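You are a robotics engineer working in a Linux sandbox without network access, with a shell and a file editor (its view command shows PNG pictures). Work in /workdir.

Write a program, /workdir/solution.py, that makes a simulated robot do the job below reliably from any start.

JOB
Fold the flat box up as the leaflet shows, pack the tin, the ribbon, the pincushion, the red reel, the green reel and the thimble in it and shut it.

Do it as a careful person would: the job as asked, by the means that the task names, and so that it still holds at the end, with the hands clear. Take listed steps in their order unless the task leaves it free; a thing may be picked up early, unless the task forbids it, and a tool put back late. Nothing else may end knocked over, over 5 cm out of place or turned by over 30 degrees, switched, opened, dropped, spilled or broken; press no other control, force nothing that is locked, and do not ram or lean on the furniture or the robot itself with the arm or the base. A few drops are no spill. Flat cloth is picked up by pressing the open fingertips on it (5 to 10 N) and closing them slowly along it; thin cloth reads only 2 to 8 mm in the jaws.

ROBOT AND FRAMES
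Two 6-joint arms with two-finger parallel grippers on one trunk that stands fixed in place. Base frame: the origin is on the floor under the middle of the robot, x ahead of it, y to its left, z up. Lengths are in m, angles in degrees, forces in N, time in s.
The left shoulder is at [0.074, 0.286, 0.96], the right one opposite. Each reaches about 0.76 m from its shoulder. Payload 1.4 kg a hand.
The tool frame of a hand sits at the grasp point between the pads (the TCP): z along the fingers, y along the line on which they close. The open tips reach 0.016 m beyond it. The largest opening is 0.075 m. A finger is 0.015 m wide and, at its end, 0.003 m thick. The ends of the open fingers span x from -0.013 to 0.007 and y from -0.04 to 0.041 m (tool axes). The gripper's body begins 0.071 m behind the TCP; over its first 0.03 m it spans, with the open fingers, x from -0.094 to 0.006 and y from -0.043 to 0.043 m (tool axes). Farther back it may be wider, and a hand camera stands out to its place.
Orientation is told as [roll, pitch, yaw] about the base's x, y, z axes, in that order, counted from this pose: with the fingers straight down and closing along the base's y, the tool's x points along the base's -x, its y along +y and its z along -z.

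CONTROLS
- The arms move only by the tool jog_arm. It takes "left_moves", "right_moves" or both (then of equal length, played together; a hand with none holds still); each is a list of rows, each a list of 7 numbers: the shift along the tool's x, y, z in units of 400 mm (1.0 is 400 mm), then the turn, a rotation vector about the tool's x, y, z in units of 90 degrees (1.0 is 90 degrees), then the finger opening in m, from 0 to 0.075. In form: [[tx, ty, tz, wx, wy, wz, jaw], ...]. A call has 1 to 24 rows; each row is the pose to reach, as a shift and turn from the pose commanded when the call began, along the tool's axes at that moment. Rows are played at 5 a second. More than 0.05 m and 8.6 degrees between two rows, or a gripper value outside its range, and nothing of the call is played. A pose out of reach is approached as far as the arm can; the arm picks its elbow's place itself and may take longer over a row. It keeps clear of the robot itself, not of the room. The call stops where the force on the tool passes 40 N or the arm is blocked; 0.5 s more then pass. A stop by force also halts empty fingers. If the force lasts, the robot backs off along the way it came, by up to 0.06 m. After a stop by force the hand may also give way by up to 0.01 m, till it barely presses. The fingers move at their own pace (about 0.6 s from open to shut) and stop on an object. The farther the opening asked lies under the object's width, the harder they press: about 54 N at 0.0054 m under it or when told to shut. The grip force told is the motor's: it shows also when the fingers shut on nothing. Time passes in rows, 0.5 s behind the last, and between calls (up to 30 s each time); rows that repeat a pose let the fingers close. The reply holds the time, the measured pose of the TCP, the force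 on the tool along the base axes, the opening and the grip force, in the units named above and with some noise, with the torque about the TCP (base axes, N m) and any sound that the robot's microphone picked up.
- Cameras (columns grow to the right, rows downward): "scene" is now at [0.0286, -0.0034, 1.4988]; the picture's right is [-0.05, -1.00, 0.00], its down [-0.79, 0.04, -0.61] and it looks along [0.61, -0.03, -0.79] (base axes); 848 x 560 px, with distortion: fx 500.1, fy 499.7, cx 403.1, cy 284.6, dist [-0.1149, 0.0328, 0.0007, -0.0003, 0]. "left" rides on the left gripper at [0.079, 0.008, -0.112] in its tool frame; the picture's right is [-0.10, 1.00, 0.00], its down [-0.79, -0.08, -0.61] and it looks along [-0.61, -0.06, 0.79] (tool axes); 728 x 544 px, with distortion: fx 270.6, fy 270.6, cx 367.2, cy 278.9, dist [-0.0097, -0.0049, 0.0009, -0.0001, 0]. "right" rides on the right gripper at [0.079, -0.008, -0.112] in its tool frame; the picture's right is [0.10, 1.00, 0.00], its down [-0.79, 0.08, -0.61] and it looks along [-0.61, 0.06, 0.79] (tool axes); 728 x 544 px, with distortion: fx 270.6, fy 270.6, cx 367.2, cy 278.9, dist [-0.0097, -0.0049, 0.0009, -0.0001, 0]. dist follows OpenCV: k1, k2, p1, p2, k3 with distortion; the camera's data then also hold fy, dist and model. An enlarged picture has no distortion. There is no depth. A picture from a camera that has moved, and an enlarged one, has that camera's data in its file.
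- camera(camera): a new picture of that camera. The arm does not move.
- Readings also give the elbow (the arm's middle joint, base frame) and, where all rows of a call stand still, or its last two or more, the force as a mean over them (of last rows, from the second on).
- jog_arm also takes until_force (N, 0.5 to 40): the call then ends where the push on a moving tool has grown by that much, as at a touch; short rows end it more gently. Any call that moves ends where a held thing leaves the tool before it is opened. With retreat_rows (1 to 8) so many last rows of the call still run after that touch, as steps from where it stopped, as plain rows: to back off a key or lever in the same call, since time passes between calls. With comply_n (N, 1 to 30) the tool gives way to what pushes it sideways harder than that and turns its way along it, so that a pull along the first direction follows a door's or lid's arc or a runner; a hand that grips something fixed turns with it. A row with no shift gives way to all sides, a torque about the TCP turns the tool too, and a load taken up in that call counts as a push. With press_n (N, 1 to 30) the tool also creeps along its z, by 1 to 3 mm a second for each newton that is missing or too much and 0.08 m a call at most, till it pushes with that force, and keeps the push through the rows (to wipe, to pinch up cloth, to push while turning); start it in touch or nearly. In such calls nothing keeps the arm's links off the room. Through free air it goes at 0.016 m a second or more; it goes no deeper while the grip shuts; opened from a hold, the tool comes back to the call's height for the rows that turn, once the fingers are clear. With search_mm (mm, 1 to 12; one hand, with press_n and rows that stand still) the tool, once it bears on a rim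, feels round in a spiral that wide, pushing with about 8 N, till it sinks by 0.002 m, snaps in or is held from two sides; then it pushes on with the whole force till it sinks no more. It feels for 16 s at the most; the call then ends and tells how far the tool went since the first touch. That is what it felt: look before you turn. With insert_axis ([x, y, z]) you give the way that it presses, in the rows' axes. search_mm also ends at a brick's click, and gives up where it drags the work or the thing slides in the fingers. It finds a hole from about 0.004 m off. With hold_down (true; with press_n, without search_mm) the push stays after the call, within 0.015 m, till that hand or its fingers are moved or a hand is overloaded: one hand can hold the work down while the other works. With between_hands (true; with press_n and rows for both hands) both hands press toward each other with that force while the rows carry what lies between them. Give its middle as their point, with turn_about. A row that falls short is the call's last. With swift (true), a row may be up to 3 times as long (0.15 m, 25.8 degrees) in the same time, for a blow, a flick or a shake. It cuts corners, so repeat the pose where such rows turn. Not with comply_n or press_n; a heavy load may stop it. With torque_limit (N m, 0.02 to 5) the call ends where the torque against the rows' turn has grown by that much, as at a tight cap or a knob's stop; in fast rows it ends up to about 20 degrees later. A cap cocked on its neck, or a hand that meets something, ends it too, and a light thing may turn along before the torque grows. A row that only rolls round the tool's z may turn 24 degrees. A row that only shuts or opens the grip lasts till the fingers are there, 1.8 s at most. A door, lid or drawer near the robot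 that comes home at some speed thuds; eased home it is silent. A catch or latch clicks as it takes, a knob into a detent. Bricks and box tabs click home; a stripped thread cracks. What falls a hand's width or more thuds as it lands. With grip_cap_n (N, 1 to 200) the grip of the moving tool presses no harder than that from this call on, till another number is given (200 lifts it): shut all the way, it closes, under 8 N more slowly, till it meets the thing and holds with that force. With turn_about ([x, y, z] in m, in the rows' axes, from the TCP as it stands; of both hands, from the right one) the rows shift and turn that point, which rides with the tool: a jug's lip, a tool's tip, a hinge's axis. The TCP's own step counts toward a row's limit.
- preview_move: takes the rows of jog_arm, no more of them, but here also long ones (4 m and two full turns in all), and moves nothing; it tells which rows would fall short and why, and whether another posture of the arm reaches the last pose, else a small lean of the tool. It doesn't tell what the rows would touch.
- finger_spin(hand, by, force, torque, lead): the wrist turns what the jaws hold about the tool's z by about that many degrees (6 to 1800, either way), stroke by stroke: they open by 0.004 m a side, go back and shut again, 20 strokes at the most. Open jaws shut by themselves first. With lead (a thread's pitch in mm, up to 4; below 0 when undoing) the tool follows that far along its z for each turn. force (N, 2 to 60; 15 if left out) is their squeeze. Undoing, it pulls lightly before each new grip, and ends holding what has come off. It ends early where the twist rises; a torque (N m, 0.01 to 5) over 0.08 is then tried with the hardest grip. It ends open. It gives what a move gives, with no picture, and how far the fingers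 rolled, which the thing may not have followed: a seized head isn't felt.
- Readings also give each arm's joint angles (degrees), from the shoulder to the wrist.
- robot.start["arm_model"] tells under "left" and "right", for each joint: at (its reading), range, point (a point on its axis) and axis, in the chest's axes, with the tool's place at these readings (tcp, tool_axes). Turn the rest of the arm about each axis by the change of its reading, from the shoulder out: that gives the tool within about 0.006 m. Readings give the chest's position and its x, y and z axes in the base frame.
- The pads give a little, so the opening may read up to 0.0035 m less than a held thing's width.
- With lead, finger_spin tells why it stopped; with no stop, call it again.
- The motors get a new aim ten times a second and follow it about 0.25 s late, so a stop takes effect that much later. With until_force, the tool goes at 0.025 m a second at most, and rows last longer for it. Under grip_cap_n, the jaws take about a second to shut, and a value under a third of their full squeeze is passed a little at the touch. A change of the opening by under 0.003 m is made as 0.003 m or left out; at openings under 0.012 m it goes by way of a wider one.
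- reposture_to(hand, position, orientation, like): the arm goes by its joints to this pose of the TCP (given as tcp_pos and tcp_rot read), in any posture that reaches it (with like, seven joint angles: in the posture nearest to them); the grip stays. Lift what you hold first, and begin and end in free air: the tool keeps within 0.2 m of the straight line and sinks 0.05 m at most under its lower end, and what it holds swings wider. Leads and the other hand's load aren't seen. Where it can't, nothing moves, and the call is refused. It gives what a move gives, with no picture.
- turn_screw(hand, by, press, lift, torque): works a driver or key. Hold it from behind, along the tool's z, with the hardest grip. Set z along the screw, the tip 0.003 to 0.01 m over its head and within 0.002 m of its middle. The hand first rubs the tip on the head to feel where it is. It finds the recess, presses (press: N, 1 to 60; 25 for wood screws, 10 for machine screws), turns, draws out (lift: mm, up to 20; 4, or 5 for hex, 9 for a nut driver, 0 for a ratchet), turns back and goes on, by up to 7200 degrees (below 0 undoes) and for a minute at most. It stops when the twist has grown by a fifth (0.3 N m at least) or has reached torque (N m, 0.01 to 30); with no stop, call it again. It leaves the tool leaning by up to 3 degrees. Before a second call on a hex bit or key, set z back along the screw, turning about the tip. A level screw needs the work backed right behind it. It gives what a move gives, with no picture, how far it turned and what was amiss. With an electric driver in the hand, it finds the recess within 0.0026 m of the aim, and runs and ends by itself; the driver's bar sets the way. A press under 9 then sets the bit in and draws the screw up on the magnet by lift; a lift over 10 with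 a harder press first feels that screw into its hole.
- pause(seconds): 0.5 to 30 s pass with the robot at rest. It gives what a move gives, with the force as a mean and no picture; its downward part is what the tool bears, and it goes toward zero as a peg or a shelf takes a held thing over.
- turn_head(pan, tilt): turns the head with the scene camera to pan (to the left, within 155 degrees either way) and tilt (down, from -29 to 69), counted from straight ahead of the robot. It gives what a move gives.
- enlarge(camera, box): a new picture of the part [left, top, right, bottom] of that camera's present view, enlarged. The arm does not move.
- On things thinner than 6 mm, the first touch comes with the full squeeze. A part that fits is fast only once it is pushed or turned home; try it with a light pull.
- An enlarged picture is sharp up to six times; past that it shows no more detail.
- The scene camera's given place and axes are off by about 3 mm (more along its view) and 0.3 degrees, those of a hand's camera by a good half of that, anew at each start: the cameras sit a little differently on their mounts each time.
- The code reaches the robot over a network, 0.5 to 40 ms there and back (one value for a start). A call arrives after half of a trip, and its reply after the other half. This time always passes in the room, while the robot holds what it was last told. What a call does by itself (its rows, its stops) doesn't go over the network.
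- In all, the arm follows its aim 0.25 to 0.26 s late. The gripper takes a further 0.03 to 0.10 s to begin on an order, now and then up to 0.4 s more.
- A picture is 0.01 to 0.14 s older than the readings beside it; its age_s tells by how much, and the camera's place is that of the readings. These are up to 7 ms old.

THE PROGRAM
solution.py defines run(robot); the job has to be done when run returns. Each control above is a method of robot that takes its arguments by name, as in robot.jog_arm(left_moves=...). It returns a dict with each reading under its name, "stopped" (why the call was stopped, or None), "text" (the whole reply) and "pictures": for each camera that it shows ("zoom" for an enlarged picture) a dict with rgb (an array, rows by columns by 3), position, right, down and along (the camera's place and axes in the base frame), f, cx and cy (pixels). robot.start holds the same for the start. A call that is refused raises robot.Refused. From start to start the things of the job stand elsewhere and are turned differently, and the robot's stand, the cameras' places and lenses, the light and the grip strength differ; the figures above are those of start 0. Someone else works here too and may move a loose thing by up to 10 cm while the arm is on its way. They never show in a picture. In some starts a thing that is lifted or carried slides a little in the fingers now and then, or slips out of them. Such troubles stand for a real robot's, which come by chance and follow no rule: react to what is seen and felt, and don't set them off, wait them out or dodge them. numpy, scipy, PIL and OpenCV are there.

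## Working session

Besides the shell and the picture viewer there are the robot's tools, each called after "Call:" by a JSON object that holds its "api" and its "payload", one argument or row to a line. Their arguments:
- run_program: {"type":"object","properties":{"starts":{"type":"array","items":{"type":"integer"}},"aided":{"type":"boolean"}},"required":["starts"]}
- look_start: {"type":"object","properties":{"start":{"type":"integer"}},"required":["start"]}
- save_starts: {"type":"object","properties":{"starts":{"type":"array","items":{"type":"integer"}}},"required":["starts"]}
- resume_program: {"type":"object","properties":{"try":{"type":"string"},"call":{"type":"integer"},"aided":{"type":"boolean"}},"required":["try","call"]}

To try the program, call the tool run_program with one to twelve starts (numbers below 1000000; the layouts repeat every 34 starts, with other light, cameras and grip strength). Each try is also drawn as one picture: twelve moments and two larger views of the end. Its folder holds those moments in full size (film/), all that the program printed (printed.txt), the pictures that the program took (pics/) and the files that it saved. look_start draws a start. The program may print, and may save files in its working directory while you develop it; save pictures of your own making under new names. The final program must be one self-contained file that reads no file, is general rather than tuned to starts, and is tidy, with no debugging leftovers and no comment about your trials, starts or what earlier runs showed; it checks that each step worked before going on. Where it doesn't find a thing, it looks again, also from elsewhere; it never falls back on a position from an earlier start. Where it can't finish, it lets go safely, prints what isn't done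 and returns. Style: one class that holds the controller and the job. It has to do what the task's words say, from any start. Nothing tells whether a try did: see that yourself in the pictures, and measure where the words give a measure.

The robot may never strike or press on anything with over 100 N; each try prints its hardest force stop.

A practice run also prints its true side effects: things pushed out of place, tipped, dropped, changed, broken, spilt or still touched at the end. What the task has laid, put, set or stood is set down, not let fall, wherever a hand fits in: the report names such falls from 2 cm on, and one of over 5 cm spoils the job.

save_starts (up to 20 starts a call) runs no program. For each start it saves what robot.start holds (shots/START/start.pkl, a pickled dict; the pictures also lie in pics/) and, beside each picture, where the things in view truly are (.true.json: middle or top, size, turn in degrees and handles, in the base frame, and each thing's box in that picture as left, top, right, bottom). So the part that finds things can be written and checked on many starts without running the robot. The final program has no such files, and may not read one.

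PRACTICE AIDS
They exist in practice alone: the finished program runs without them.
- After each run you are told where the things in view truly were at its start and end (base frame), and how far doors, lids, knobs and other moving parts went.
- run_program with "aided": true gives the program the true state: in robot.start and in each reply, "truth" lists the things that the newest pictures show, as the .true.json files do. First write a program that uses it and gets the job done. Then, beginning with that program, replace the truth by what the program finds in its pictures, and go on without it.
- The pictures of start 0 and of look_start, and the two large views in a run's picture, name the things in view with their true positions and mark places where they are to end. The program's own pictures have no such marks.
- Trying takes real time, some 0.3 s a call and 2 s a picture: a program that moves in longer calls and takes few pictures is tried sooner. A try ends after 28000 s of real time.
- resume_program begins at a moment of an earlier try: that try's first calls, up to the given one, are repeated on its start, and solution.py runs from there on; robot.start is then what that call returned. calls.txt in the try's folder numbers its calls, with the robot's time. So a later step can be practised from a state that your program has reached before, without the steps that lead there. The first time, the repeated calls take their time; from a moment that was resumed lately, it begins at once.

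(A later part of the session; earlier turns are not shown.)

```bash
cd /workdir && cat p4_job.py
```

```text
    # ---------------------------------------------------------------- trying and checking

    def let_go(self):
        """Frees both hands from whatever they touch, backing out along the fingers."""
        for hand in HANDS:
            try:
                self.unload(hand)
                if hand == RIGHT and self.held:
                    self.put_back()
                if self.jaw[hand] < self.width(hand) - 1:
                    self.grip(hand, self.width(hand) + 16)
                if self.aim(hand)[2, 3] < 100:
                    self.move(hand, key(self.over(self.aim(hand) @ shift(z=-45), 0)), slack=25)
            except Failed as trouble:
                print(f'letting go: {trouble}')

    def inspect(self, ranges=None):
        """Steps back with both hands and surveys the box."""
        for hand in HANDS:
            self.unload(hand)
        middle = shift(*np.clip(self.box[:3, 3], (350, 60, 0), (460, 240, 999)))
        for hand in HANDS:
            self.look_from(hand, middle @ WATCH[hand])
        self.survey(HANDS, ranges or {})

    def succeeds(self, task, step, *arguments):
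        """Runs a step; if it fails, says why and frees the hands."""
        try:
            step(*arguments)
            return True
        except Failed as trouble:
            print(f'{task}: {trouble}')
            if isinstance(trouble, Slipped):
                self.held = None
            self.let_go()
            return False

    def attempt(self, task, done, action, check, tries=5):
        """Repeats an action, which is told the number of the try, until the check shows the task done."""
        for count in range(tries):
            if done():
                return
            self.succeeds(task, action, count)
            if not any(self.succeeds(task, check) for _ in range(3)):
                raise Failed(f'{task} could not be checked')
        if not done():
            raise Failed(f'{task} did not work')

    def get_bearings(self):
        """Finds the blank and the table, and from views of the blank how far the arms are off their readings."""
        for hand in HANDS:
            self.relax(hand)
        self.call('turn_head', pan=6, tilt=60)
        for hand in HANDS:
            self.park(hand)
        for _ in range(3):
            self.overview = self.look(SCENE)
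            self.search(self.overview, 270, np.arange(-180, 180, 4))
            self.survey((), {})
            views = []
            for hand in HANDS:
                for target in GAUGE[hand]:
                    self.look_from(hand, target)
                    views.append(self.look(hand))
                self.park(hand)
            if self.conflicts(self.look(SCENE)) < 6:
                for index, view in enumerate(views):
                    self.fit([view], (48, 36, 24, 14, 8, 4, 4)[2 * bool(index % len(GAUGE[LEFT])):])
                self.measure_table()
                return self.choose_places()
        raise Failed('the blank does not lie still')

    def choose_places(self):
        """Where the box is to lie: its x for work on its far and near sides and for the rest, and its y for
        work on the tray and on the lid."""
        self.middle = max(390, self.edge + 95)
        self.far = min(self.middle, self.leaflet - 185, max(400, self.edge + 70))
        self.near = max(self.middle, min(404, self.leaflet - 145), self.edge + 122)
        self.tray_y, self.lid_y = np.array([226, 100]) - (self.middle - 390) * np.array([0.6, 1])

    # ---------------------------------------------------------------- handling card

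    def hold(self, x, y, force, heading, least, roll):
        """Presses the card on the table with the shut right fingers, which point toward the heading."""
        for lean in range(least, 56, 5):
            target = slanted((x, y, CARD), heading, lean, roll)
            target = shift(z=bulge(target[:3, :3], -Z)) @ target
            if self.reaches(RIGHT, shift(*level(heading) * 15) @ target):
                break
        self.descend(RIGHT, shift(z=14) @ target, 0)
        self.settle(RIGHT, 3)
        self.move(RIGHT, key(target, rows=3), key(target, force=-Z * force, rows=4))

    def pinch(self, hand, target, jaw=50, thick=CARD):
        """Takes a standing panel by its faces from above."""
        self.descend(hand, target, jaw, 85)
        self.settle(hand, 2.5)
        width = self.grip(hand, 0)
        if not thick - 2.5 < width < thick + 3.5:
            raise Failed(f'the {hand} hand holds {width:.1f} mm instead of the card')

    def release(self, hand, jaw=30):
        """Lets go of a standing panel."""
        self.unload(hand)
        self.grip(hand, jaw)
        self.rise(hand, 45)

    def lift_edge(self, crease, out, width, push, lean, camera=Y):
        """Raises a panel from the table: one left finger presses on its edge and takes it up by friction."""
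        def at(angle, inward, down=0, clear=ZERO, rows=1):
            along, normal = swung(out, angle)
            tip = crease + (Z - normal) * CARD / 2 + along * width - Z * ramp(angle, 28, 0, 48, 8, 72, 16)
            force = normal * ramp(angle, 0, 0, 10, 2.5, 30, 2) - out * inward - Z * down
            return one_finger(tip + clear, out, lean, 50, force, 0, rows, camera)
        self.descend(LEFT, *at(0, 0, clear=8 * out + 12 * Z)[:2])
        self.settle(LEFT)
        pressing = self.load[RIGHT][2] * Z
        self.move(RIGHT, key(self.aim(RIGHT), force=pressing + push / 3 * out, rows=2), rest=0)
        self.move(LEFT, at(0, 0, 10, 5 * out, 4), at(0, 0, 5, 5 * out), at(0, 6.5, 5, rows=4), at(0, 6.5, 12, rows=3))
        self.move(LEFT, at(0, push, rows=3), *[at(angle, push * ramp(angle, 44, 1, 66, 0.4))
                                               for angle in (3, 7, 12, 18, 24, 30, 36, 42, 48, 54, 60, 66)])
        self.show('lift')  # DEV
        self.move(LEFT, at(50, 0, clear=10 * out + 5 * Z, rows=5))

    def tip_up(self, hand, holder, sign, degrees):
        """Tips what the hand has pinched over one side of the base, where the holder keeps a panel flat."""
        arc = [key(turn(Y, sign * angle, sign * SIDE * X) @ self.aim(hand)) for angle in np.linspace(0, degrees, 10)]
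        self.move(hand, *arc, rest=12)
        self.show('tipped', hand)  # DEV
        self.move(hand, *arc[:-4:-1], rest=0)
        self.move(holder, key(self.aim(holder), rows=3), key(self.over(shift(x=20 * sign) @ self.aim(holder), 25)), rest=0)
        self.move(hand, *arc[-4::-1], rest=2)
        self.release(hand)

    def overfold(self, name, along_crease, width, last, hard=0, dip=0, tilt=25, camera=Y):
        """Pushes a partly raised panel far past upright, so that it springs back to about upright. The finger
        follows the edge's arc, with the force that the crease asks for; hard is added near the end. Just past
        upright it keeps lower by dip, so as not to slide off a narrow panel."""
        _, point, out, _ = PANELS[name]
        crease, angle = point + along_crease * np.abs(np.cross(Z, out)), np.clip(self.angles[name] - 2, 15, 50)
        first_depth = min(18, width * sin(angle) - ramp(angle, 15, 1, 22, 4))

        def at(angle, force=0, clear=ZERO, rows=1):
            along, normal = swung(out, angle)
            depth = ramp(angle, 45, first_depth, 68, 19, 90, 17, 120, 14) + ramp(angle, 75, 0, 110, dip, 135, dip, 157, 0)
            tip = crease + (Z - normal) * CARD / 2 + along * width - depth * (Z if angle < 90 else along) + Z * 7 * sin(tilt)
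            push = normal * force * ramp(angle, 15, 0.3, 70, 1) - out * (force > 0) * ramp(angle, 40, 4, 70, 0)
            return one_finger(tip + clear, out, ramp(angle, 70, 7, 110, 0), ramp(angle, 84, 50, 120, 30), push, tilt, rows, camera)
        self.descend(LEFT, *at(angle, 0, 12 * out + 18 * Z)[:2])
        self.settle(LEFT, 2.5)
        force, upright = 2.7, min(95, last - 15)
        self.move(LEFT, at(angle, 0, 8 * out + 2 * Z, 4), at(angle, rows=2), at(angle, force, rows=3),
                  *[at(a, force) for a in np.linspace(angle, upright, 14)])
        self.show('upright')  # DEV
        angle, steps = upright, ((112, 0.4), (128, 0.4), (142, 0.4 + hard / 2)) if last > 142 else ()
        for goal, more in (*steps, (last, 0.5 + hard / 2), (last, 0), (last, 0)):
            normal = swung(out, angle)[1]
            lag = (self.aim(LEFT) - self.where(LEFT))[:3, 3] @ normal
            force = np.clip(force + more + np.clip(0.7 * lag / self.compliance(LEFT, normal), -3, 2.5), 1, 16)
            self.move(LEFT, *[at(a, force) for a in np.linspace(angle, goal, 4)[1:]], rest=2)
            angle = goal
        self.call('pause', seconds=2)
        self.show('over')  # DEV
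        self.unload(LEFT)
        self.move(LEFT, *[at(a) for a in np.linspace(last, last * 0.6 - 18, 7)])

    def raise_panel(self, name, start, finish, last, least, wanted):
        """Starts a crease and folds it until it rests at the least angle or more."""
        def action(count):
            nonlocal last, pushed
            if self.angles[name] < 9:
                return start(count)
            if pushed and self.angles[name] > least - 22:
                last = min(170, last + (wanted - self.angles[name]) / 0.9)
            finish(last)
            pushed = True
        pushed = False
        self.attempt(f'folding the {name}', lambda: self.angles[name] >= least, action,
                     lambda: self.inspect({name: (0, 125), **{ear: (-54, 10) for ear in carried(name)[1:]}}), 9)

    # ---------------------------------------------------------------- moving the box

    def assume(self, place):
        """Takes the box to have arrived at this pose."""
        self.belief[PLACE] = *place[:2, 3], self.box[2, 3], np.degrees(np.arctan2(place[1, 0], place[0, 0]))
        self.adopt(self.belief)

    def press_points(self, motions):
        """Where on the flat card the hands can press all through these motions; only the left one if need be."""
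        flat = {name: frame for name, frame in self.panels().items() if frame[2, 2] > cos(5)}
        points = apply(self.box, grid(np.array([0, 50, CARD]), 240, 10).reshape(-1, 3))
        slid = apply(inverse(motions[len(motions) * 3 // 4]) @ motions[-1], points)
        above = self.box[:3, 3] + 1e5 * Z
        points = points[np.all([covered(flat, above, where + 14 * level(heading) - above)
                                for where in (points, slid) for heading in range(0, 360, 60)], axis=0)]
        paths = np.array([apply(motion, points) for motion in motions])
        margins = [np.minimum(paths[..., 0] - max(310, self.edge + 20),
                              reach - np.linalg.norm((paths - self.chain[hand]['points'][0])[..., :2], axis=2)).min(0)
                   for hand, reach in ((LEFT, 520), (RIGHT, 600))]
        apart = (paths[:, :, None, 1] - paths[:, None, :, 1]).min(0) - 190
        both = np.minimum(np.minimum.outer(*margins), apart / 3)
        if both.max() > 0:
            return points[list(np.unravel_index(both.argmax(), both.shape))]
        middle = np.linalg.norm(points - apply(self.box, 50 * Y), axis=1)
        return points[[(np.minimum(margins[0], 0) * 9 - middle).argmax()]]

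    def drag(self, goal, stroke):
        """Presses on the flat blank and slides it toward the goal. The card follows the fingers only in part."""
        start, end = self.box @ shift(y=50), goal @ shift(y=50)
        end = blend(start, end, 1 / stages(start, end, stroke, 0.3 * stroke))
        for reached in [blend(start, end, share) for share in (1, 0.7, 0.45)] + [pose(end[:3, 3], start[:3, :3])]:
            count = max(4, stages(start, reached, 9, 3))
            motions = [blend(start, reached, share) @ inverse(start) for share in np.linspace(0, 1.25, count + 1)]
            points = self.press_points(motions)
            if len(points) == 2:
                break
        plans = {}
        for hand, point, heading in zip(HANDS, points, (-45, 55)):
            path = apply(inverse(self.box), [apply(motion, point) for motion in motions])
            heading, lean = heading - self.belief[PLACE][3], 28
            while lean < 50 and not self.reaches(hand, *[slanted(tip, heading, lean) for tip in path[[0, count // 2, -1]]]):
                lean, heading = lean + 3, heading + 5 * (hand == RIGHT)
            first = slanted(bulge(slanted(ZERO, 0, lean)[:3, :3], -Z) * Z, heading, lean)
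            self.travel(hand, shift(*path[0] + 14 * Z) @ first, 0)
            self.settle(hand, 3)
            self.move(hand, key(shift(*path[0]) @ first, rows=3), key(shift(*path[0]) @ first, force=-9 * Z, rows=3))
            pulls = np.diff(path, axis=0)
            plans[hand] = self.plan(hand, [key(shift(*tip) @ first, force=4 * pull / max(1, np.linalg.norm(pull)) - 9 * Z)
                                           for tip, pull in zip(path[1:], pulls)], 48)
        self.play({hand: rows + rows[-1:] * 2 for hand, rows in plans.items()})
        self.show('dragged', None)  # DEV
        self.assume(reached @ shift(y=-50))

    def side_grip(self):
        """The pose that holds the far side wall."""
        return slanted(SIDE * X + swung(X, self.angles['far side'])[0] * 30 + 20 * Y, -90, 28)

    def carry(self, hand, goal):
        """Takes the pinched box to the goal, just clear of the table."""
        grip, motion = self.aim(hand), inverse(self.box) @ goal
        self.move(hand, key(shift(z=4) @ grip), key(shift(z=4) @ motion @ grip), key(motion @ grip))
        self.assume(goal)
        self.release(hand)

    def bring(self, x, y, slack=1):
        """Brings the box to this place, square to the robot."""
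        goal = shift(x, y, self.box[2, 3])

        def action(count):
            if self.angles['far side'] < 60:
                self.drag(goal, (175, 175, 90)[count % 3])
            elif self.angles['front'] < 60:
                self.pinch(LEFT, self.side_grip())
                self.carry(LEFT, goal)
            else:
                grips = [slanted((-15, -63, 28), 0, lean) for lean in (15, 22, 30, 38)]
                reached = [grip for grip in grips if self.reaches(RIGHT, shift(z=20) @ grip, inverse(self.box) @ goal @ grip)]
                self.pinch(RIGHT, (reached or grips[-1:])[0], 40, 9.8)
                self.carry(RIGHT, goal)

        def done():
            return np.all(np.abs(self.belief[PLACE] - (x, y, TABLE, 0)) / slack < (14, 17, 99, 6))
        self.attempt('placing the box', done, action, self.inspect, 9)

    # ---------------------------------------------------------------- the side walls and their ears

    def fold_side(self, sign):
        def hold():
            self.hold(*((-30, -45, 21, 88, 40, -70) if sign > 0 else (22, -45, 22, 92, 45, 50)))

        def start(count):
            self.bring(x, self.tray_y)
            if sign < 0 and count % 3 < 2:
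                self.hold(-113, -35, 16, 99, 45, 58)
                self.pinch(LEFT, self.side_grip())
                self.tip_up(LEFT, RIGHT, sign, 47 + 2 * count)
            else:
                hold()
                along, lean = LIFTS[count % len(LIFTS)]
                self.lift_edge(np.array([sign * SIDE, along, 0]), sign * X, WALL, 7.5 + sign, lean)

        def finish(last):
            self.bring(x, self.tray_y)
            hold()
            self.overfold(name, 28, WALL, last, hard=5)
        name, x = ('far side', self.far) if sign > 0 else ('near side', self.near)
        self.raise_panel(name, start, finish, 149 + sign, 78, 90)

    def fold_ear(self, across, lengthwise, last=157):
        """Takes an ear from above and turns it until it lies almost against its side wall."""
        side = 'far' if across > 0 else 'near'
        name = side + (' back ear' if lengthwise > 0 else ' front ear')
        hinge, axis = np.array([across * SIDE, lengthwise * EAR, 0]), across * lengthwise * Z
        grip = tool(hinge + lengthwise * 45 * Y + 32 * Z, -Z, lengthwise * across * Y)

        def turned(angle, twist=0):
            return key(turn(axis, angle, hinge) @ grip, moment=axis * twist)

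        def action(count):
            self.bring(self.middle, self.tray_y)
            self.hold(10, -165, 17, 75, 51, 85)
            first = max(4, self.angles[name])
            tip = apply(folded(self.angles)[name], hinge + (across * 32, lengthwise * 45, CARD / 2))
            self.pinch(LEFT, pose(np.r_[tip[:2], 32], turned(first)[0][:3, :3]), 60)
            self.move(LEFT, *[turned(angle, 50 + 1.4 * angle) for angle in np.linspace(first + 4, last - 16, 18)], pace=32)
            self.correct(LEFT)
            self.move(LEFT, *[turned(angle, 50 + 1.4 * angle) for angle in (last - 10, last - 5, last)], rest=12)
            self.show('ear')  # DEV
            held = self.width(LEFT) > 0.5
            self.unload(LEFT)
            self.move(LEFT, *[turned(angle) for angle in np.linspace(last, 88, 10)], pace=32)
            self.release(LEFT, 26)
            if held:
                self.expect({name: 88}, 5)

        def done():
            return self.angles[name] > 70
        self.attempt(f'folding the {name}', done, action, lambda: self.inspect({} if done() else {name: (-45, 100)}))

    # ---------------------------------------------------------------- the front wall

    def roll_front(self):
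        """The left hand lifts the box by an ear to let the right one under the front wall, and then holds it down.
        The right fingers raise the wall, roll the inner wall over and end astride both."""
        def at(y, z, lean, jaw, forward=0, upward=0, rows=1):
            hand = turn(X, lean) @ turn(Y, ramp(lean, 0, -28, 30, 0)) @ tool(ZERO, -Z, -X)
            tip, force = np.array([-45, y, z]), forward * Y + upward * Z
            middle = tip - hand[:3, 1] * jaw / 2
            return key(shift(*middle) @ hand, jaw, force, np.cross(tip - middle, force), rows)
        ear = np.array([-48, EAR, 20])
        grip = slanted(ear, 0, 6)
        self.pinch(LEFT, grip, 44)
        if self.angles['front'] < 30:
            self.travel(RIGHT, *at(-200, 12, 47, 0)[:2])
            self.move(LEFT, key(shift(z=22) @ turn(X, -5, ear) @ grip, rows=5))
            self.move(RIGHT, at(-150, 12, 47, 0), at(-146, 46, 47, 0))
            self.move(LEFT, key(grip, rows=5), key(grip, force=-23 * Z - 3 * Y, rows=5))
            self.track(RIGHT, [at(-136, 54, 47, 0, 1, 2), at(-123, 63, 47, 0, 2, 2), at(-108, 74, 45, 10, 2, 1.5),
                               at(-91, 84, 42, 25, 3, 1), at(-74, 91, 38, 45, 3)], 5)
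            self.show('up', RIGHT)  # DEV
            self.track(RIGHT, [at(-58, 96, 36, 58, 5, -1), at(-42, 92, 35, 64, 5, -2)], 2)
            self.settle(RIGHT, 9)
            self.track(RIGHT, [at(-30, 81, 35, 64, 3, -4), at(-25, 66, 35, 64, 2, -5)], 2)
        else:
            self.travel(RIGHT, *at(-120, 66, 35, 64)[:2])
            self.move(LEFT, key(grip, force=-23 * Z - 3 * Y, rows=5))
            self.track(RIGHT, [at(-90, 66, 35, 64, 2), at(-60, 68, 35, 64, 3), at(-40, 68, 35, 64, 4, -2),
                               at(-25, 66, 35, 64, 2, -5)], 2)
        self.show('over', RIGHT)  # DEV
        if (self.aim(RIGHT) - self.where(RIGHT))[1, 3] > 15:
            raise Failed('the inner wall did not roll over')
        self.release(LEFT)
        self.move(LEFT, key(shift(x=40, y=140, z=110) @ self.aim(LEFT)), slack=30)
        for steps in ([at(-26, 52, 20, 62, 1, -6), at(-25, 40, 12, 56, 0, -6)], [at(-27, 28, 5, 50, 0, -5)],
                      [at(-34, 19, 0, 50, 0, -3)], [at(-37, 19, 0, 50, rows=2)]):
            with suppress(Slipped):     # the closing fingers touch the card and lose it again
                self.track(RIGHT, steps, 2)
        self.show('down', RIGHT)  # DEV
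        self.unload(RIGHT)
        self.grip(RIGHT, 0)
        self.expect({'front': 90, 'top': 75, 'inner': 105}, 3)

    def latch_front(self):
        """The right fingers, which squeeze the two walls, slide down them and so draw the tabs into their slots.
        Where that brings no click, the left ones push on top."""
        self.show('squeezed', RIGHT)  # DEV
        if not 6 < self.width(RIGHT) < 13:
            raise Failed(f'the rolled wall is {self.width(RIGHT):.0f} mm thick')
        self.grip(RIGHT, 0, 8)
        with suppress(Failed):
            self.move(RIGHT, key(shift(z=-4) @ self.aim(RIGHT), force=-20 * Z, rows=6), rest=3)
        self.show('drawn', RIGHT)  # DEV
        self.move(RIGHT, key(self.where(RIGHT), rows=3))
        self.release(RIGHT, OPEN)
        self.park(RIGHT)
        self.survey((), {'front': (42, 93)})
        if self.angles['front'] < 80:
            raise Failed('the front wall sprang back')
        for y, force in ((-60, 18), (-56, 26), (-63, 28)):
            if any('click' in sound for sound in self.sounds):
                break
            top = slanted((0, y, 57), -90, 0)
            self.descend(LEFT, shift(z=12) @ top, 0)
            self.settle(LEFT, 2)
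            self.move(LEFT, key(top, rows=3), key(top, force=-force * Z, rows=6), rest=3)
            self.show('pressed')  # DEV
            self.unload(LEFT)
        self.latched = any('click' in sound for sound in self.sounds)
        if self.latched:
            self.expect({'top': 87, 'inner': 93}, 2)

    def fold_front(self):
        def action(count):
            self.bring(self.middle, self.tray_y)
            self.sounds.clear()
            if self.angles['front'] > 80:
                self.descend(RIGHT, slanted((-25, -60, 22), 0, 38), 44, 85)
                self.grip(RIGHT, 0)
            else:
                self.roll_front()
            self.latch_front()

        def check():
            self.inspect({} if self.latched else {'front': (0, 100), 'top': (0, 100), 'inner': (0, 110)})
        self.attempt('folding the front wall', lambda: self.latched, action, check, 4)

    # ---------------------------------------------------------------- the lid

    def fold_wing(self, sign):
        def start(count):
            self.bring(max(x, self.middle), self.lid_y)
            spot = slanted((sign * 108, 195, CARD), -90, 0)
            self.descend(LEFT, shift(z=12) @ spot, 0)
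            self.settle(LEFT, 3)
            self.pinch(RIGHT, slanted((-32, -63, 33), 0, 45) if sign > 0 else slanted((15, -63, 26), 0, 15), 40, 9.8)
            self.move(LEFT, key(spot, rows=3), key(spot, force=-14 * Z, rows=4))
            self.tip_up(RIGHT, LEFT, sign, 43.5 - 3.5 * sign + 2 * min(count, 2))

        def finish(last):
            self.bring(x, self.lid_y)
            self.hold(*((-40, 160, 21, ramp(x, 350, 86, 390, 73), 46, -30) if sign > 0 else (26, 137, 22, 62, 40, 60)))
            self.overfold(name, 200, 45.6, last, dip=7)
        name, x = ('far wing', self.far) if sign > 0 else ('near wing', self.near)
        self.raise_panel(name, start, finish, 157, 90, 98)

    def fold_flap(self):
        def hold():
            self.bring(self.middle, self.lid_y)
            self.hold(-33, 155, 23, 70, 46, -30)

        def start(count):
            hold()
            along, lean = LIFTS[count % len(LIFTS)]
            self.lift_edge(np.array([along, FLAP, 0]), Y, 44.6, 8, lean, -X)

        def finish(last):
            hold()
            self.overfold('flap', 8, 44.6, last, tilt=0, camera=-X)
        self.raise_panel('flap', start, finish, 121, 56, 66)

    def fold_back(self):
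        """The right hand tips the tray to let the left one under the lid, and then holds it down. The left
        fingers slide toward the back wall in a zigzag, so that their friction does not buckle the lid's crease."""
        def under(angle, radius, x):
            along, normal = swung(Y, angle)
            _, y, z = BACK * Y + along * radius - normal * 4
            return nudge(y, z, 47, normal * ramp(angle, 20, 1, 72, 2.5, 90, 6), x=x)

        def action(count):
            self.bring(self.middle, self.lid_y)
            grip = slanted((-10, -63, 22), 0, 15)
            self.pinch(RIGHT, grip, 44, 9.8)
            self.travel(LEFT, nudge(300, 22, 47, x=-45)[0], 0)
            self.settle(LEFT, 3)
            self.move(RIGHT, key(turn(X, 12, -68 * Y) @ grip, rows=5))
            self.move(LEFT, nudge(218, 24, 47, x=-45), nudge(212, 50, 47, x=-45))
            self.move(RIGHT, key(grip, rows=4), key(grip, force=-12 * Z, moment=-250 * X, rows=3))
            self.move(LEFT, *[under(angle, 152, -45) for angle in range(22, 59, 6)], under(64, 102, 40))
            self.show('slid', RIGHT)  # DEV
            self.move(LEFT, under(76, 76, -5), under(84, 52, -45), under(90, 46, -20))
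            self.call('pause', seconds=15)
            self.show('back', RIGHT)  # DEV
            self.move(LEFT, nudge(100, 60, 47), nudge(140, 80, 47), nudge(215, 80, 47), nudge(290, 110, 47))
            self.release(RIGHT, 40)
            self.expect({'back': 50}, 10)

        def check():
            self.inspect({'back': (0, 80)})
            if self.angles['back'] > 58:
                self.expect({'back': 10}, 10)
                self.inspect({'lid': (0, 100), 'back': (0, 80)})
        self.attempt('folding the back wall', lambda: self.angles['back'] > 27, action, check, 4)

    def tuck_lid(self, tuck):
        """One left finger brings the lid over and the other backs the box up. The right fingers first hold
        the front wall down, then bend the flap in."""
        hinge, jaw, rest = np.array([0, BACK, WALL + 1]), 73, self.angles['flap']

        def on_lid(angle, force=2.2, backing=0, clear=0):
            along, normal = swung(Y, angle)
            upper = hinge + along * ramp(angle, 90, 72, 130, 60, 150, 58, 169, 52) - normal * (2.5 + clear)
            lean = min(49, np.degrees(np.arccos(np.clip((BACK + 3.5 + clear - upper[1]) / jaw, 0, 1))))
            half = (Y * cos(lean) - Z * sin(lean)) * jaw / 2
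            return key(shift(*upper + half - 12 * X) @ nudge(0, 0, lean)[0], jaw, normal * force - Y * backing,
                       np.cross(half, -normal * force - Y * backing))

        def on_flap(angle, bend, clear=0):
            along, normal = swung(Y, angle + bend)
            tip = hinge + swung(Y, angle)[0] * (FLAP - LID) + along * 30 - normal * (3.5 + clear)
            return key(shift(*tip + 10 * X) @ nudge(0, 0, -48)[0], 0, normal * max(0, bend - rest) * 0.11)

        def both(path):
            self.together([on_lid(angle, ramp(bend, 66, 2.2, 86, 1.2, 106, 2.6), 0.085 * (bend - rest)) for angle, bend in path],
                          [on_flap(angle, bend) for angle, bend in path])

        def back_off():
            self.move(LEFT, *[on_lid(angle, 0, 0, 6) for angle in np.linspace(155, 72, 10)], key(shift(y=90, z=-20) @ on_lid(72)[0]))
        self.descend(RIGHT, nudge(-58, 70, -50)[0], 0)
        self.settle(RIGHT)
        self.move(RIGHT, nudge(-58, 57, -50, rows=2), nudge(-58, 57, -50, -10 * Z + 2 * Y, rows=4))
        self.travel(LEFT, shift(y=165, z=-48) @ on_lid(72)[0], jaw, 170)
        self.move(LEFT, key(shift(y=62, z=-42) @ on_lid(72)[0]), *[on_lid(angle) for angle in np.linspace(72, 141, 13)])
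        self.move(RIGHT, nudge(-64, 66, -50, rows=4), nudge(-108, 90, -50), nudge(-98, 135, -48), on_flap(141, rest, 18))
        self.settle(RIGHT, 2.5)
        self.show('half', RIGHT)  # DEV
        self.move(RIGHT, on_flap(141, rest, 8))
        both(np.linspace((141, rest), (144, 86), 7))
        both(np.linspace((144, 86), (148, tuck), 7))
        self.correct(RIGHT)
        both(np.linspace((148, tuck), (154, tuck), 5))
        self.show('bent', RIGHT)  # DEV
        self.correct(RIGHT)
        both(np.linspace((154, tuck), (166, tuck - 4), 9))
        self.show('in', RIGHT)  # DEV
        if self.where(RIGHT)[1, 3] < FRONT + 4:
            self.move(RIGHT, nudge(-105, 105, -48, x=10))
            return back_off()
        self.together([on_lid(168, 3.5)[:3] + (5,)], [nudge(-78, 66, -48, rows=5)])
        self.move(RIGHT, nudge(-105, 105, -48, x=10))
        self.show('let go', RIGHT)  # DEV
        self.move(RIGHT, nudge(-47, 100, -48, x=10))
        self.settle(RIGHT, 2.5)
        self.move(RIGHT, nudge(-46, 80, -48, -2 * Z, 3, 10), nudge(-48, 55, -48, -7 * Z, 6, 10), rest=15)
        self.show('pressed', RIGHT)  # DEV
        self.move(LEFT, key(shift(y=6, z=10) @ self.aim(LEFT), rows=4))
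        self.unload(RIGHT)
        self.move(RIGHT, key(shift(z=15) @ self.aim(RIGHT), rows=4), key(shift(y=-60, z=60) @ self.aim(RIGHT)))
        back_off()
        self.expect({'back': 90, 'lid': 90, 'flap': 90}, 5)

    def shut(self):
        def action(count):
            self.bring(self.middle, self.lid_y)
            self.tuck_lid(min(113, 107 + 3 * count))
        self.attempt('shutting the lid', lambda: self.angles['back'] + self.angles['lid'] > 174, action,
                     lambda: self.inspect({'lid': (0, 100), 'back': (30, 100), 'flap': (30, 110)}), 4)
```

```bash
cd /workdir && cat p1_head.py p1b_pic.py
```

```text
"""Folds a flat mailer box, packs six sewing things in it and shuts it. Lengths are in mm."""
from contextlib import suppress
from types import SimpleNamespace

import cv2
import numpy as np
from scipy.linalg import block_diag
from scipy.spatial import ConvexHull
from scipy.spatial.transform import Rotation

LEFT, RIGHT, SCENE = 'left', 'right', 'scene'
HANDS = (LEFT, RIGHT)
X, Y, Z = np.eye(3)
ZERO = np.zeros(3)


class Failed(Exception):
    """A step did not have the effect that it should have."""


class Slipped(Failed):
    """What the fingers held has left them."""


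def unit(v):
    return np.asarray(v, float) / np.linalg.norm(v)


def sin(degrees):
    return np.sin(np.radians(degrees))


def cos(degrees):
    return np.cos(np.radians(degrees))


def rotation(vector):
    return cv2.Rodrigues(np.asarray(vector, float))[0]


def rotation_vector(matrix):
    return Rotation.from_matrix(matrix).as_rotvec()


def pose(position=ZERO, axes=np.eye(3)):
    result = np.eye(4)
    result[:3, :3], result[:3, 3] = axes, position
    return result


def shift(x=0, y=0, z=0):
    return pose((x, y, z))


def turn(axis, degrees, point=ZERO):
    """The turn about the line through point."""
    axes = rotation(unit(axis) * np.radians(degrees))
    return pose(point - axes @ point, axes)


def apply(frame, points):
    return np.asarray(points, float) @ frame[:3, :3].T + frame[:3, 3]


def inverse(frame):
    return pose(-frame[:3, 3] @ frame[:3, :3], frame[:3, :3].T)


def blend(a, b, share):
    return pose(a[:3, 3] + share * (b[:3, 3] - a[:3, 3]),
                a[:3, :3] @ rotation(share * rotation_vector(a[:3, :3].T @ b[:3, :3])))


def stages(a, b, length, degrees):
    """How many steps of that length and turn lead from one pose to the other."""
    angle = np.degrees(np.linalg.norm(rotation_vector(a[:3, :3].T @ b[:3, :3])))
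    return max(1, int(np.ceil(max(np.linalg.norm(b[:3, 3] - a[:3, 3]) / length, angle / degrees))))


def tool(tip, along, camera):
    """The pose with the fingertips at tip, the fingers pointing along and the camera on the given side."""
    z = unit(along)
    x = unit(camera - z * (z @ camera))
    return pose(tip, np.c_[x, np.cross(z, x), z])


def leaning(toward, degrees):
    """Straight down, tipped so that the fingers point that many degrees toward a level direction."""
    return unit(toward) * sin(degrees) - Z * cos(degrees)


def level(heading):
    return X * cos(heading) + Y * sin(heading)


def slanted(tip, heading, lean, roll=0):
    """The pose whose fingers point toward a heading by lean, with the camera behind them and then rolled."""
    return tool(tip, leaning(level(heading), lean), -level(heading)) @ turn(Z, roll)


def key(target, jaw=None, force=ZERO, moment=ZERO, rows=1):
    """A point of a path: fingertip pose, opening, and the force and moment that the hand exerts there."""
    return target, jaw, np.r_[force, moment].astype(float), rows


def bulge(axes, direction, height=0):
    """How far the shut fingers stand out from the middle of their tips in a direction, up to a height above it."""
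    corners = np.array([(x, y, 0) for x in (7.5, -7.5) for y in (2.5, -2.5)]) @ axes.T
    edges = np.array([(x, y, -1) for x in (0, -0.95) for y in (0.29, -0.29)]) @ axes.T
    lengths = np.clip((height - corners[:, 2]) / np.maximum(edges[:, 2], 0.1), 0, 70) if height else np.zeros(4)
    return max((corners @ direction).max(), ((corners + edges * lengths[:, None]) @ direction).max())


def ramp(x, *pairs):
    """The value at x of the broken line through x0, y0, x1, y1 and so on."""
    return np.interp(x, pairs[::2], pairs[1::2])


def swung(out, angle):
    """The direction along a panel that stands at the angle, and the direction in which it folds on."""
    return out * cos(angle) + Z * sin(angle), Z * cos(angle) - out * sin(angle)


# The arms.
MOVING = [0, 1, 3, 4, 5, 6]                                # the joints of a reading that exist
STIFFNESS = np.array([80e3, 80e3, 80e3, 10e3, 10e3, 10e3])   # N mm per radian
FRICTION = np.radians([0.22, 1.35, 1.0, 0.8, 0.75, 0.85])    # how far a joint trails its command
MOST_STRAIN = np.radians(16.5)                             # a joint that trails more counts as blocked
TIP = shift(-3, 0, 12.5)                                   # between the fingertips, in the tool frame
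DOWN = np.diag([-1.0, 1, -1])                              # the tool's axes at roll, pitch and yaw 0
OPEN = 75
TRUNK = 160, 850                                           # x of the front and z of the top of the block under the arms
PARK = {LEFT: tool((300, 520, 900), leaning((1, 1, 0), 15), -X - Y),
        RIGHT: tool((300, -400, 900), leaning((1, 0, 0), 15), -X)}
WATCH = {LEFT: slanted((-35, 255, 190), -75, 27), RIGHT: slanted((0, -200, 170), 90, 27)}   # from the box's middle
GAUGE = {LEFT: [slanted((400, 430, 900), -90, 10), slanted((400, 170, 920), 0, 0),        # for finding the arms' offsets
                slanted((440, 110, 860), 90, 0), slanted((400, 370, 860), -90, 47, -90)],
         RIGHT: [slanted((400, -50, 920), 90, 15), slanted((370, 40, 900), 0, 15),
                 slanted((420, 120, 860), 92, 45, 50), slanted((370, 120, 860), 88, 40, -70)]}
LOOKOUTS = [slanted((330, -170, 940), 10, 10), slanted((480, -120, 940), 20, 30), slanted((400, 60, 980), 60, 20)]
# Ways to take a thing: the fingers' lean, and how far they stay short of its middle.
SLANTS = [(22, 0), (30, 0), (40, 0), (50, 0), (55, 0), (58, 0), (55, 7), (58, 7), (55, 14), (1, 0)]
LIFTS = [(-8, 4.5), (12, 3), (-22, 6), (22, 4.5), (2, 7.5)]   # places along an edge, and leans, for taking it up

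# The blank: where its creases lie, and how wide the panels are.
SIDE, WALL, EAR, CARD = 86.5, 53.5, 63.3, 3
FRONT, BACK, LID, FLAP, WING = -66.5, 66.5, 119.6, 243.1, 82


def mirrored(half):
    return half + [(-x, y) for x, y in half[::-1]]


def blank():
    """Each panel: its parent, a point of its crease, the way outward from that, and its outline when flat."""
    panels = {
        'base': (None, ZERO, X, mirrored([(SIDE, FRONT), (SIDE, BACK)])),
        'front': ('base', FRONT * Y, -Y, mirrored([(SIDE, FRONT), (88, -71.5), (88, -119.5)])),
        'top': ('front', -119.5 * Y, -Y, mirrored([(84, -119.5), (84, -126.3)])),
        'inner': ('top', -126.3 * Y, -Y, mirrored([(83.5, -126.3), (81.2, -177), (66, -177), (62.8, -180),
                                                   (32.8, -180), (28.5, -177)])),
        'back': ('base', BACK * Y, Y, mirrored([(87, BACK), (87, LID)])),
        'lid': ('back', LID * Y, Y, mirrored([(83, LID), (83, FLAP)])),
        'flap': ('lid', FLAP * Y, Y, mirrored([(77.3, FLAP), (65.5, 287.7)]))}
    for sign, name in ((1, 'far'), (-1, 'near')):
        def outline(points, along=1):
            return [(sign * x, along * y) for x, y in points]
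        panels[name + ' side'] = ('base', sign * SIDE * X, sign * X,
                                  outline([(SIDE, -63.5), (140, -63.5), (140, 63.5), (SIDE, 63.5)]))
        panels[name + ' wing'] = ('lid', sign * WING * X, sign * X, outline([
            (WING, 126.3), (92, 128.3), (100, 133.5), (109, 143.5), (118.5, 158), (127.6, 176), (127.6, 218.7), (WING, 237.5)]))
        for along, end in ((1, ' back ear'), (-1, ' front ear')):
            panels[name + end] = (name + ' side', along * EAR * Y, along * Y,
                                  outline([(90, EAR), (138.2, EAR), (138.2, 103), (128, 123), (90, 123)], along))
    return panels


PANELS = blank()


def folded(angles):
    """How each panel is moved from where it lies flat, with the creases at these angles."""
    frames = {}
    for name, (parent, point, out, _) in PANELS.items():
        fold = turn(np.cross(out, Z), angles.get(name, 0), point + Z * CARD / 2)
        frames[name] = frames[parent] @ fold if parent else fold
    return frames


def one_finger(tip, out, lean, jaw, force, tilt=0, rows=1, camera=Y):
    """The key at which the outer of the open fingers exerts a force with its tip. The fingers point inward
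    by lean and away from the camera's side by tilt."""
    hand = turn(np.cross(Z, out), lean) @ turn(np.cross(camera, Z), -tilt) @ tool(ZERO, -Z, camera)
    middle = tip - hand[:3, 1] * np.sign(hand[:3, 1] @ out) * jaw / 2
    return key(shift(*middle) @ hand, jaw, force, np.cross(tip - middle, force), rows)


def nudge(y, z, lean, force=ZERO, rows=1, x=0):
    """The key at which shut fingers that point toward the front by lean push on the card."""
    return key(shift(x, y, z) @ turn(X, -lean) @ tool(ZERO, -Z, -X), 0, force, rows=rows)



def slab(outline):
    """Points along a panel's edges, the edges' directions, and the planes that bound the panel."""
    corners = np.c_[outline, np.zeros(len(outline))]
    points, directions = [], []
    for a, b in zip(corners, np.roll(corners, 1, 0)):
        count = int(np.linalg.norm(b - a) / 5)
        points += [a + (b - a) * (k + 0.5) / count + Z * z for k in range(count) for z in (0, CARD)]
        directions += [unit(b - a)] * 2 * count
    planes = ConvexHull(np.vstack([corners, corners + Z * CARD])).equations
    return np.array(points), np.array(directions), np.unique(planes.round(5), axis=0)


def carried(name):
    """The panel and all that hang on it."""
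    return [name] + [other for child, panel in PANELS.items() if panel[0] == name for other in carried(child)]


SLABS = {name: slab(panel[3]) for name, panel in PANELS.items()}
CREASES = list(PANELS)[1:]
OWNERS = np.concatenate([[name] * len(SLABS[name][0]) for name in PANELS])


def interior(name, margin=9):
    """Points all over a panel that keep a margin from its edges."""
    points = grid(np.array([0, 50, CARD / 2]), 250, 10).reshape(-1, 3)
    upright = SLABS[name][2][SLABS[name][2][:, 2] == 0]
    return points[(points @ upright[:, :3].T + upright[:, 3]).max(1) < -margin]


def covered(frames, eye, rays):
    """Which of the rays from the eye meet one of these panels."""
    result = np.zeros(len(rays), bool)
    for name, frame in frames.items():
        planes = SLABS[name][2] @ inverse(frame)
        slopes = planes[:, :3] @ rays.T + 1e-12
        lengths = -(planes @ np.r_[eye, 1])[:, None] / slopes
        result |= np.where(slopes < 0, lengths, 0).max(0) < np.where(slopes > 0, lengths, np.inf).min(0)
    return result


# What is estimated from pictures, in mm and degrees: the errors of the cameras' mounts, the joints' offsets,
# the errors of the arms' stands, the box's place and turn, and the creases' angles.
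MOUNTS = {LEFT: slice(0, 6), RIGHT: slice(6, 12), SCENE: slice(12, 18)}
OFFSETS = {LEFT: slice(18, 24), RIGHT: slice(24, 30)}
STANDS = {LEFT: slice(30, 36), RIGHT: slice(36, 42)}
PLACE, ANGLES = slice(42, 46), slice(46, 46 + len(CREASES))
TABLE = 740
GUESS = np.r_[[0] * 18, [0, 0.7, 0.7, 0, 0, 0] * 2, [0, 0, 0, 0, -0.9, 0] * 2, 420, 160, TABLE, 0, [0] * len(CREASES)]
DOUBT = np.r_[[0.9, 0.9, 2.5, 0.15, 0.15, 0.15] * 2, 3, 3, 6, 0.3, 0.3, 0.3, [0.5, 0.5, 0.7, 3, 2, 3] * 2,
              [99, 99, 99, 0.25, 0.4, 0.1] * 2, 50, 50, 0.7, 10, [0.3] * len(CREASES)]
WOBBLE = np.array([1.2, 1.2, 1.2, 0.25, 0.25, 0.25])        # what is off anew in each picture


def small(motion):
    return pose(motion[:3], rotation(np.radians(motion[3:])))


def pixels(view, points):
    """Where points of the camera's frame lie in the picture."""
    depth = np.maximum(points[..., 2], 1)
    x, y = points[..., 0] / depth, points[..., 1] / depth
    k1, k2, p1, p2, k3 = view.lens
    r = np.minimum(x * x + y * y, 3)
    scale = 1 + r * (k1 + r * (k2 + r * k3)) + 2 * (p1 * y + p2 * x)
    return np.stack([x * scale + p2 * r, y * scale + p1 * r], -1) * view.focal + view.centre


def sample(image, at):
    return cv2.remap(image, np.clip(at, -9, 9999).astype(np.float32), None, cv2.INTER_LINEAR)


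def tints(rgb):
    """The smoothed picture, and each pixel's warmth and greenness."""
    smooth = cv2.GaussianBlur(rgb.astype(np.float32), (0, 0), 1) + 2
    red, green, blue = np.log(smooth).transpose(2, 0, 1)
    return smooth, np.dstack([red - blue, green - (red + blue) / 2])


def table_tint(rgb):
    """The tint of the bluest large area."""
    smooth, tint = tints(rgb)
    tint = tint[smooth.max(2) > 45]
    warmth = np.percentile(tint[:, 0], 5)
    for _ in range(3):
        warmth, greenness = np.median(tint[np.abs(tint[:, 0] - warmth) < 0.12], axis=0)
    return np.array([warmth, greenness])


def colours(rgb, table):
    """Each pixel's tint relative to the table, what speaks for card (1) or table (-1), and a contrast
    that steps up from table to card."""
    smooth, tint = tints(rgb)
    tint -= table
    plain = (np.abs(tint[..., 1]) < 0.22) & (smooth.max(2) > 22)
    evidence = plain * (1.0 * (np.abs(tint[..., 0] - 0.95) < 0.33) - (np.abs(tint[..., 0]) < 0.2))
    contrast = smooth[..., 0] - np.exp(table[0] + 0.42) * smooth[..., 2]
    return tint, evidence.astype(np.float32), contrast.astype(np.float32)


def grid(centre, reach, step):
    """Points of a level square; x grows with the column and y with the row."""
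    x, y = np.meshgrid(*[np.arange(-(reach // step), reach // step + 1) * step] * 2)
    return centre + np.dstack([x, y, 0 * x])


def thing(radius, height, shown, middle, warmth, greenness, grasp, slot, heading=90):
    """A round thing. The part of it whose tint lies in these ranges has the radius shown and its middle that high.
    The fingertips take it at the height grasp, and they set it down at its slot in the box with that heading."""
    return SimpleNamespace(radius=radius, height=height, shown=shown, middle=middle, grasp=grasp,
                           tints=np.transpose([warmth, greenness]), slot=np.r_[slot, 0], heading=heading)


THINGS = {'tin': thing(24, 20, 24, 10, (-3, -0.3), (-0.5, 0.1), 13, (-42, 28)),
          'ribbon': thing(23, 20, 23, 11, (1.2, 4), (0.22, 2), 13, (0, -18)),
          'pincushion': thing(23, 28, 21, 14, (0.4, 1.15), (-0.8, -0.24), 12, (42, 28)),
          'red reel': thing(16, 30, 16, 16, (1.12, 4), (-2, -0.38), 17, (-50, -22)),
          'green reel': thing(16, 30, 16, 16, (-1, 0.65), (0.33, 2), 17, (50, -22)),
          'thimble': thing(9, 23, 7, 16, (0.22, 0.6), (-0.12, 0.12), 13, (0, 30), 0)}


def hand_balls(jaw):
    """Balls (x, y, z, radius) that cover fingers, gripper and camera, in the fingertips' frame."""
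    finger = [(0, 2, -4, 6), (-5, 4, -20, 10), (-5, 7, -42, 13), (-29, 7, -44, 13)]
    finger += [(x, 12, -70, 14) for x in (-5, -27, -49, -71)]
    balls = [(x, side * (jaw / 2 + y), z, radius) for x, y, z, radius in finger for side in (1, -1)]
    balls += [(x, y, -96, 16) for x in (-7, -41, -75) for y in (-29, 0, 29)] + [(-41, 0, z, 31) for z in (-117, -142, -167)]
    return np.array(balls + [(93, 0, -134, 18), (58, 0, -139, 8), (23, 0, -139, 8)])


def hand_hulls(jaw):
    """The corners of each finger and of the gripper's body, in the fingertips' frame."""
    finger = [(x, y, 4) for x in (-9, 9) for y in (-1, 4)] + [(x, y, -74) for x in (-86, 11) for y in (-1, 28)]
    body = [(x, y, z) for x in (-94, 11) for y in (-50, 50) for z in (-74, -110)]
    return [(finger + jaw / 2 * Y) * (1, side, 1) for side in (1, -1)] + [np.array(body)]


def off_trunk(frame, gap=12):
    """The fingertip pose (base frame), moved forward as far as the hand needs to pass the robot's trunk."""
    balls = hand_balls(OPEN)
    x, _, z = apply(frame, balls[:, :3]).T
    room = (balls[:, 3] + 22 * (balls[:, 0] <= 0) + gap) ** 2 - np.maximum(z - TRUNK[1], 0) ** 2
    return shift(x=max(0, np.where(room > 0, TRUNK[0] + np.sqrt(np.abs(room)) - x, 0).max())) @ frame
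```

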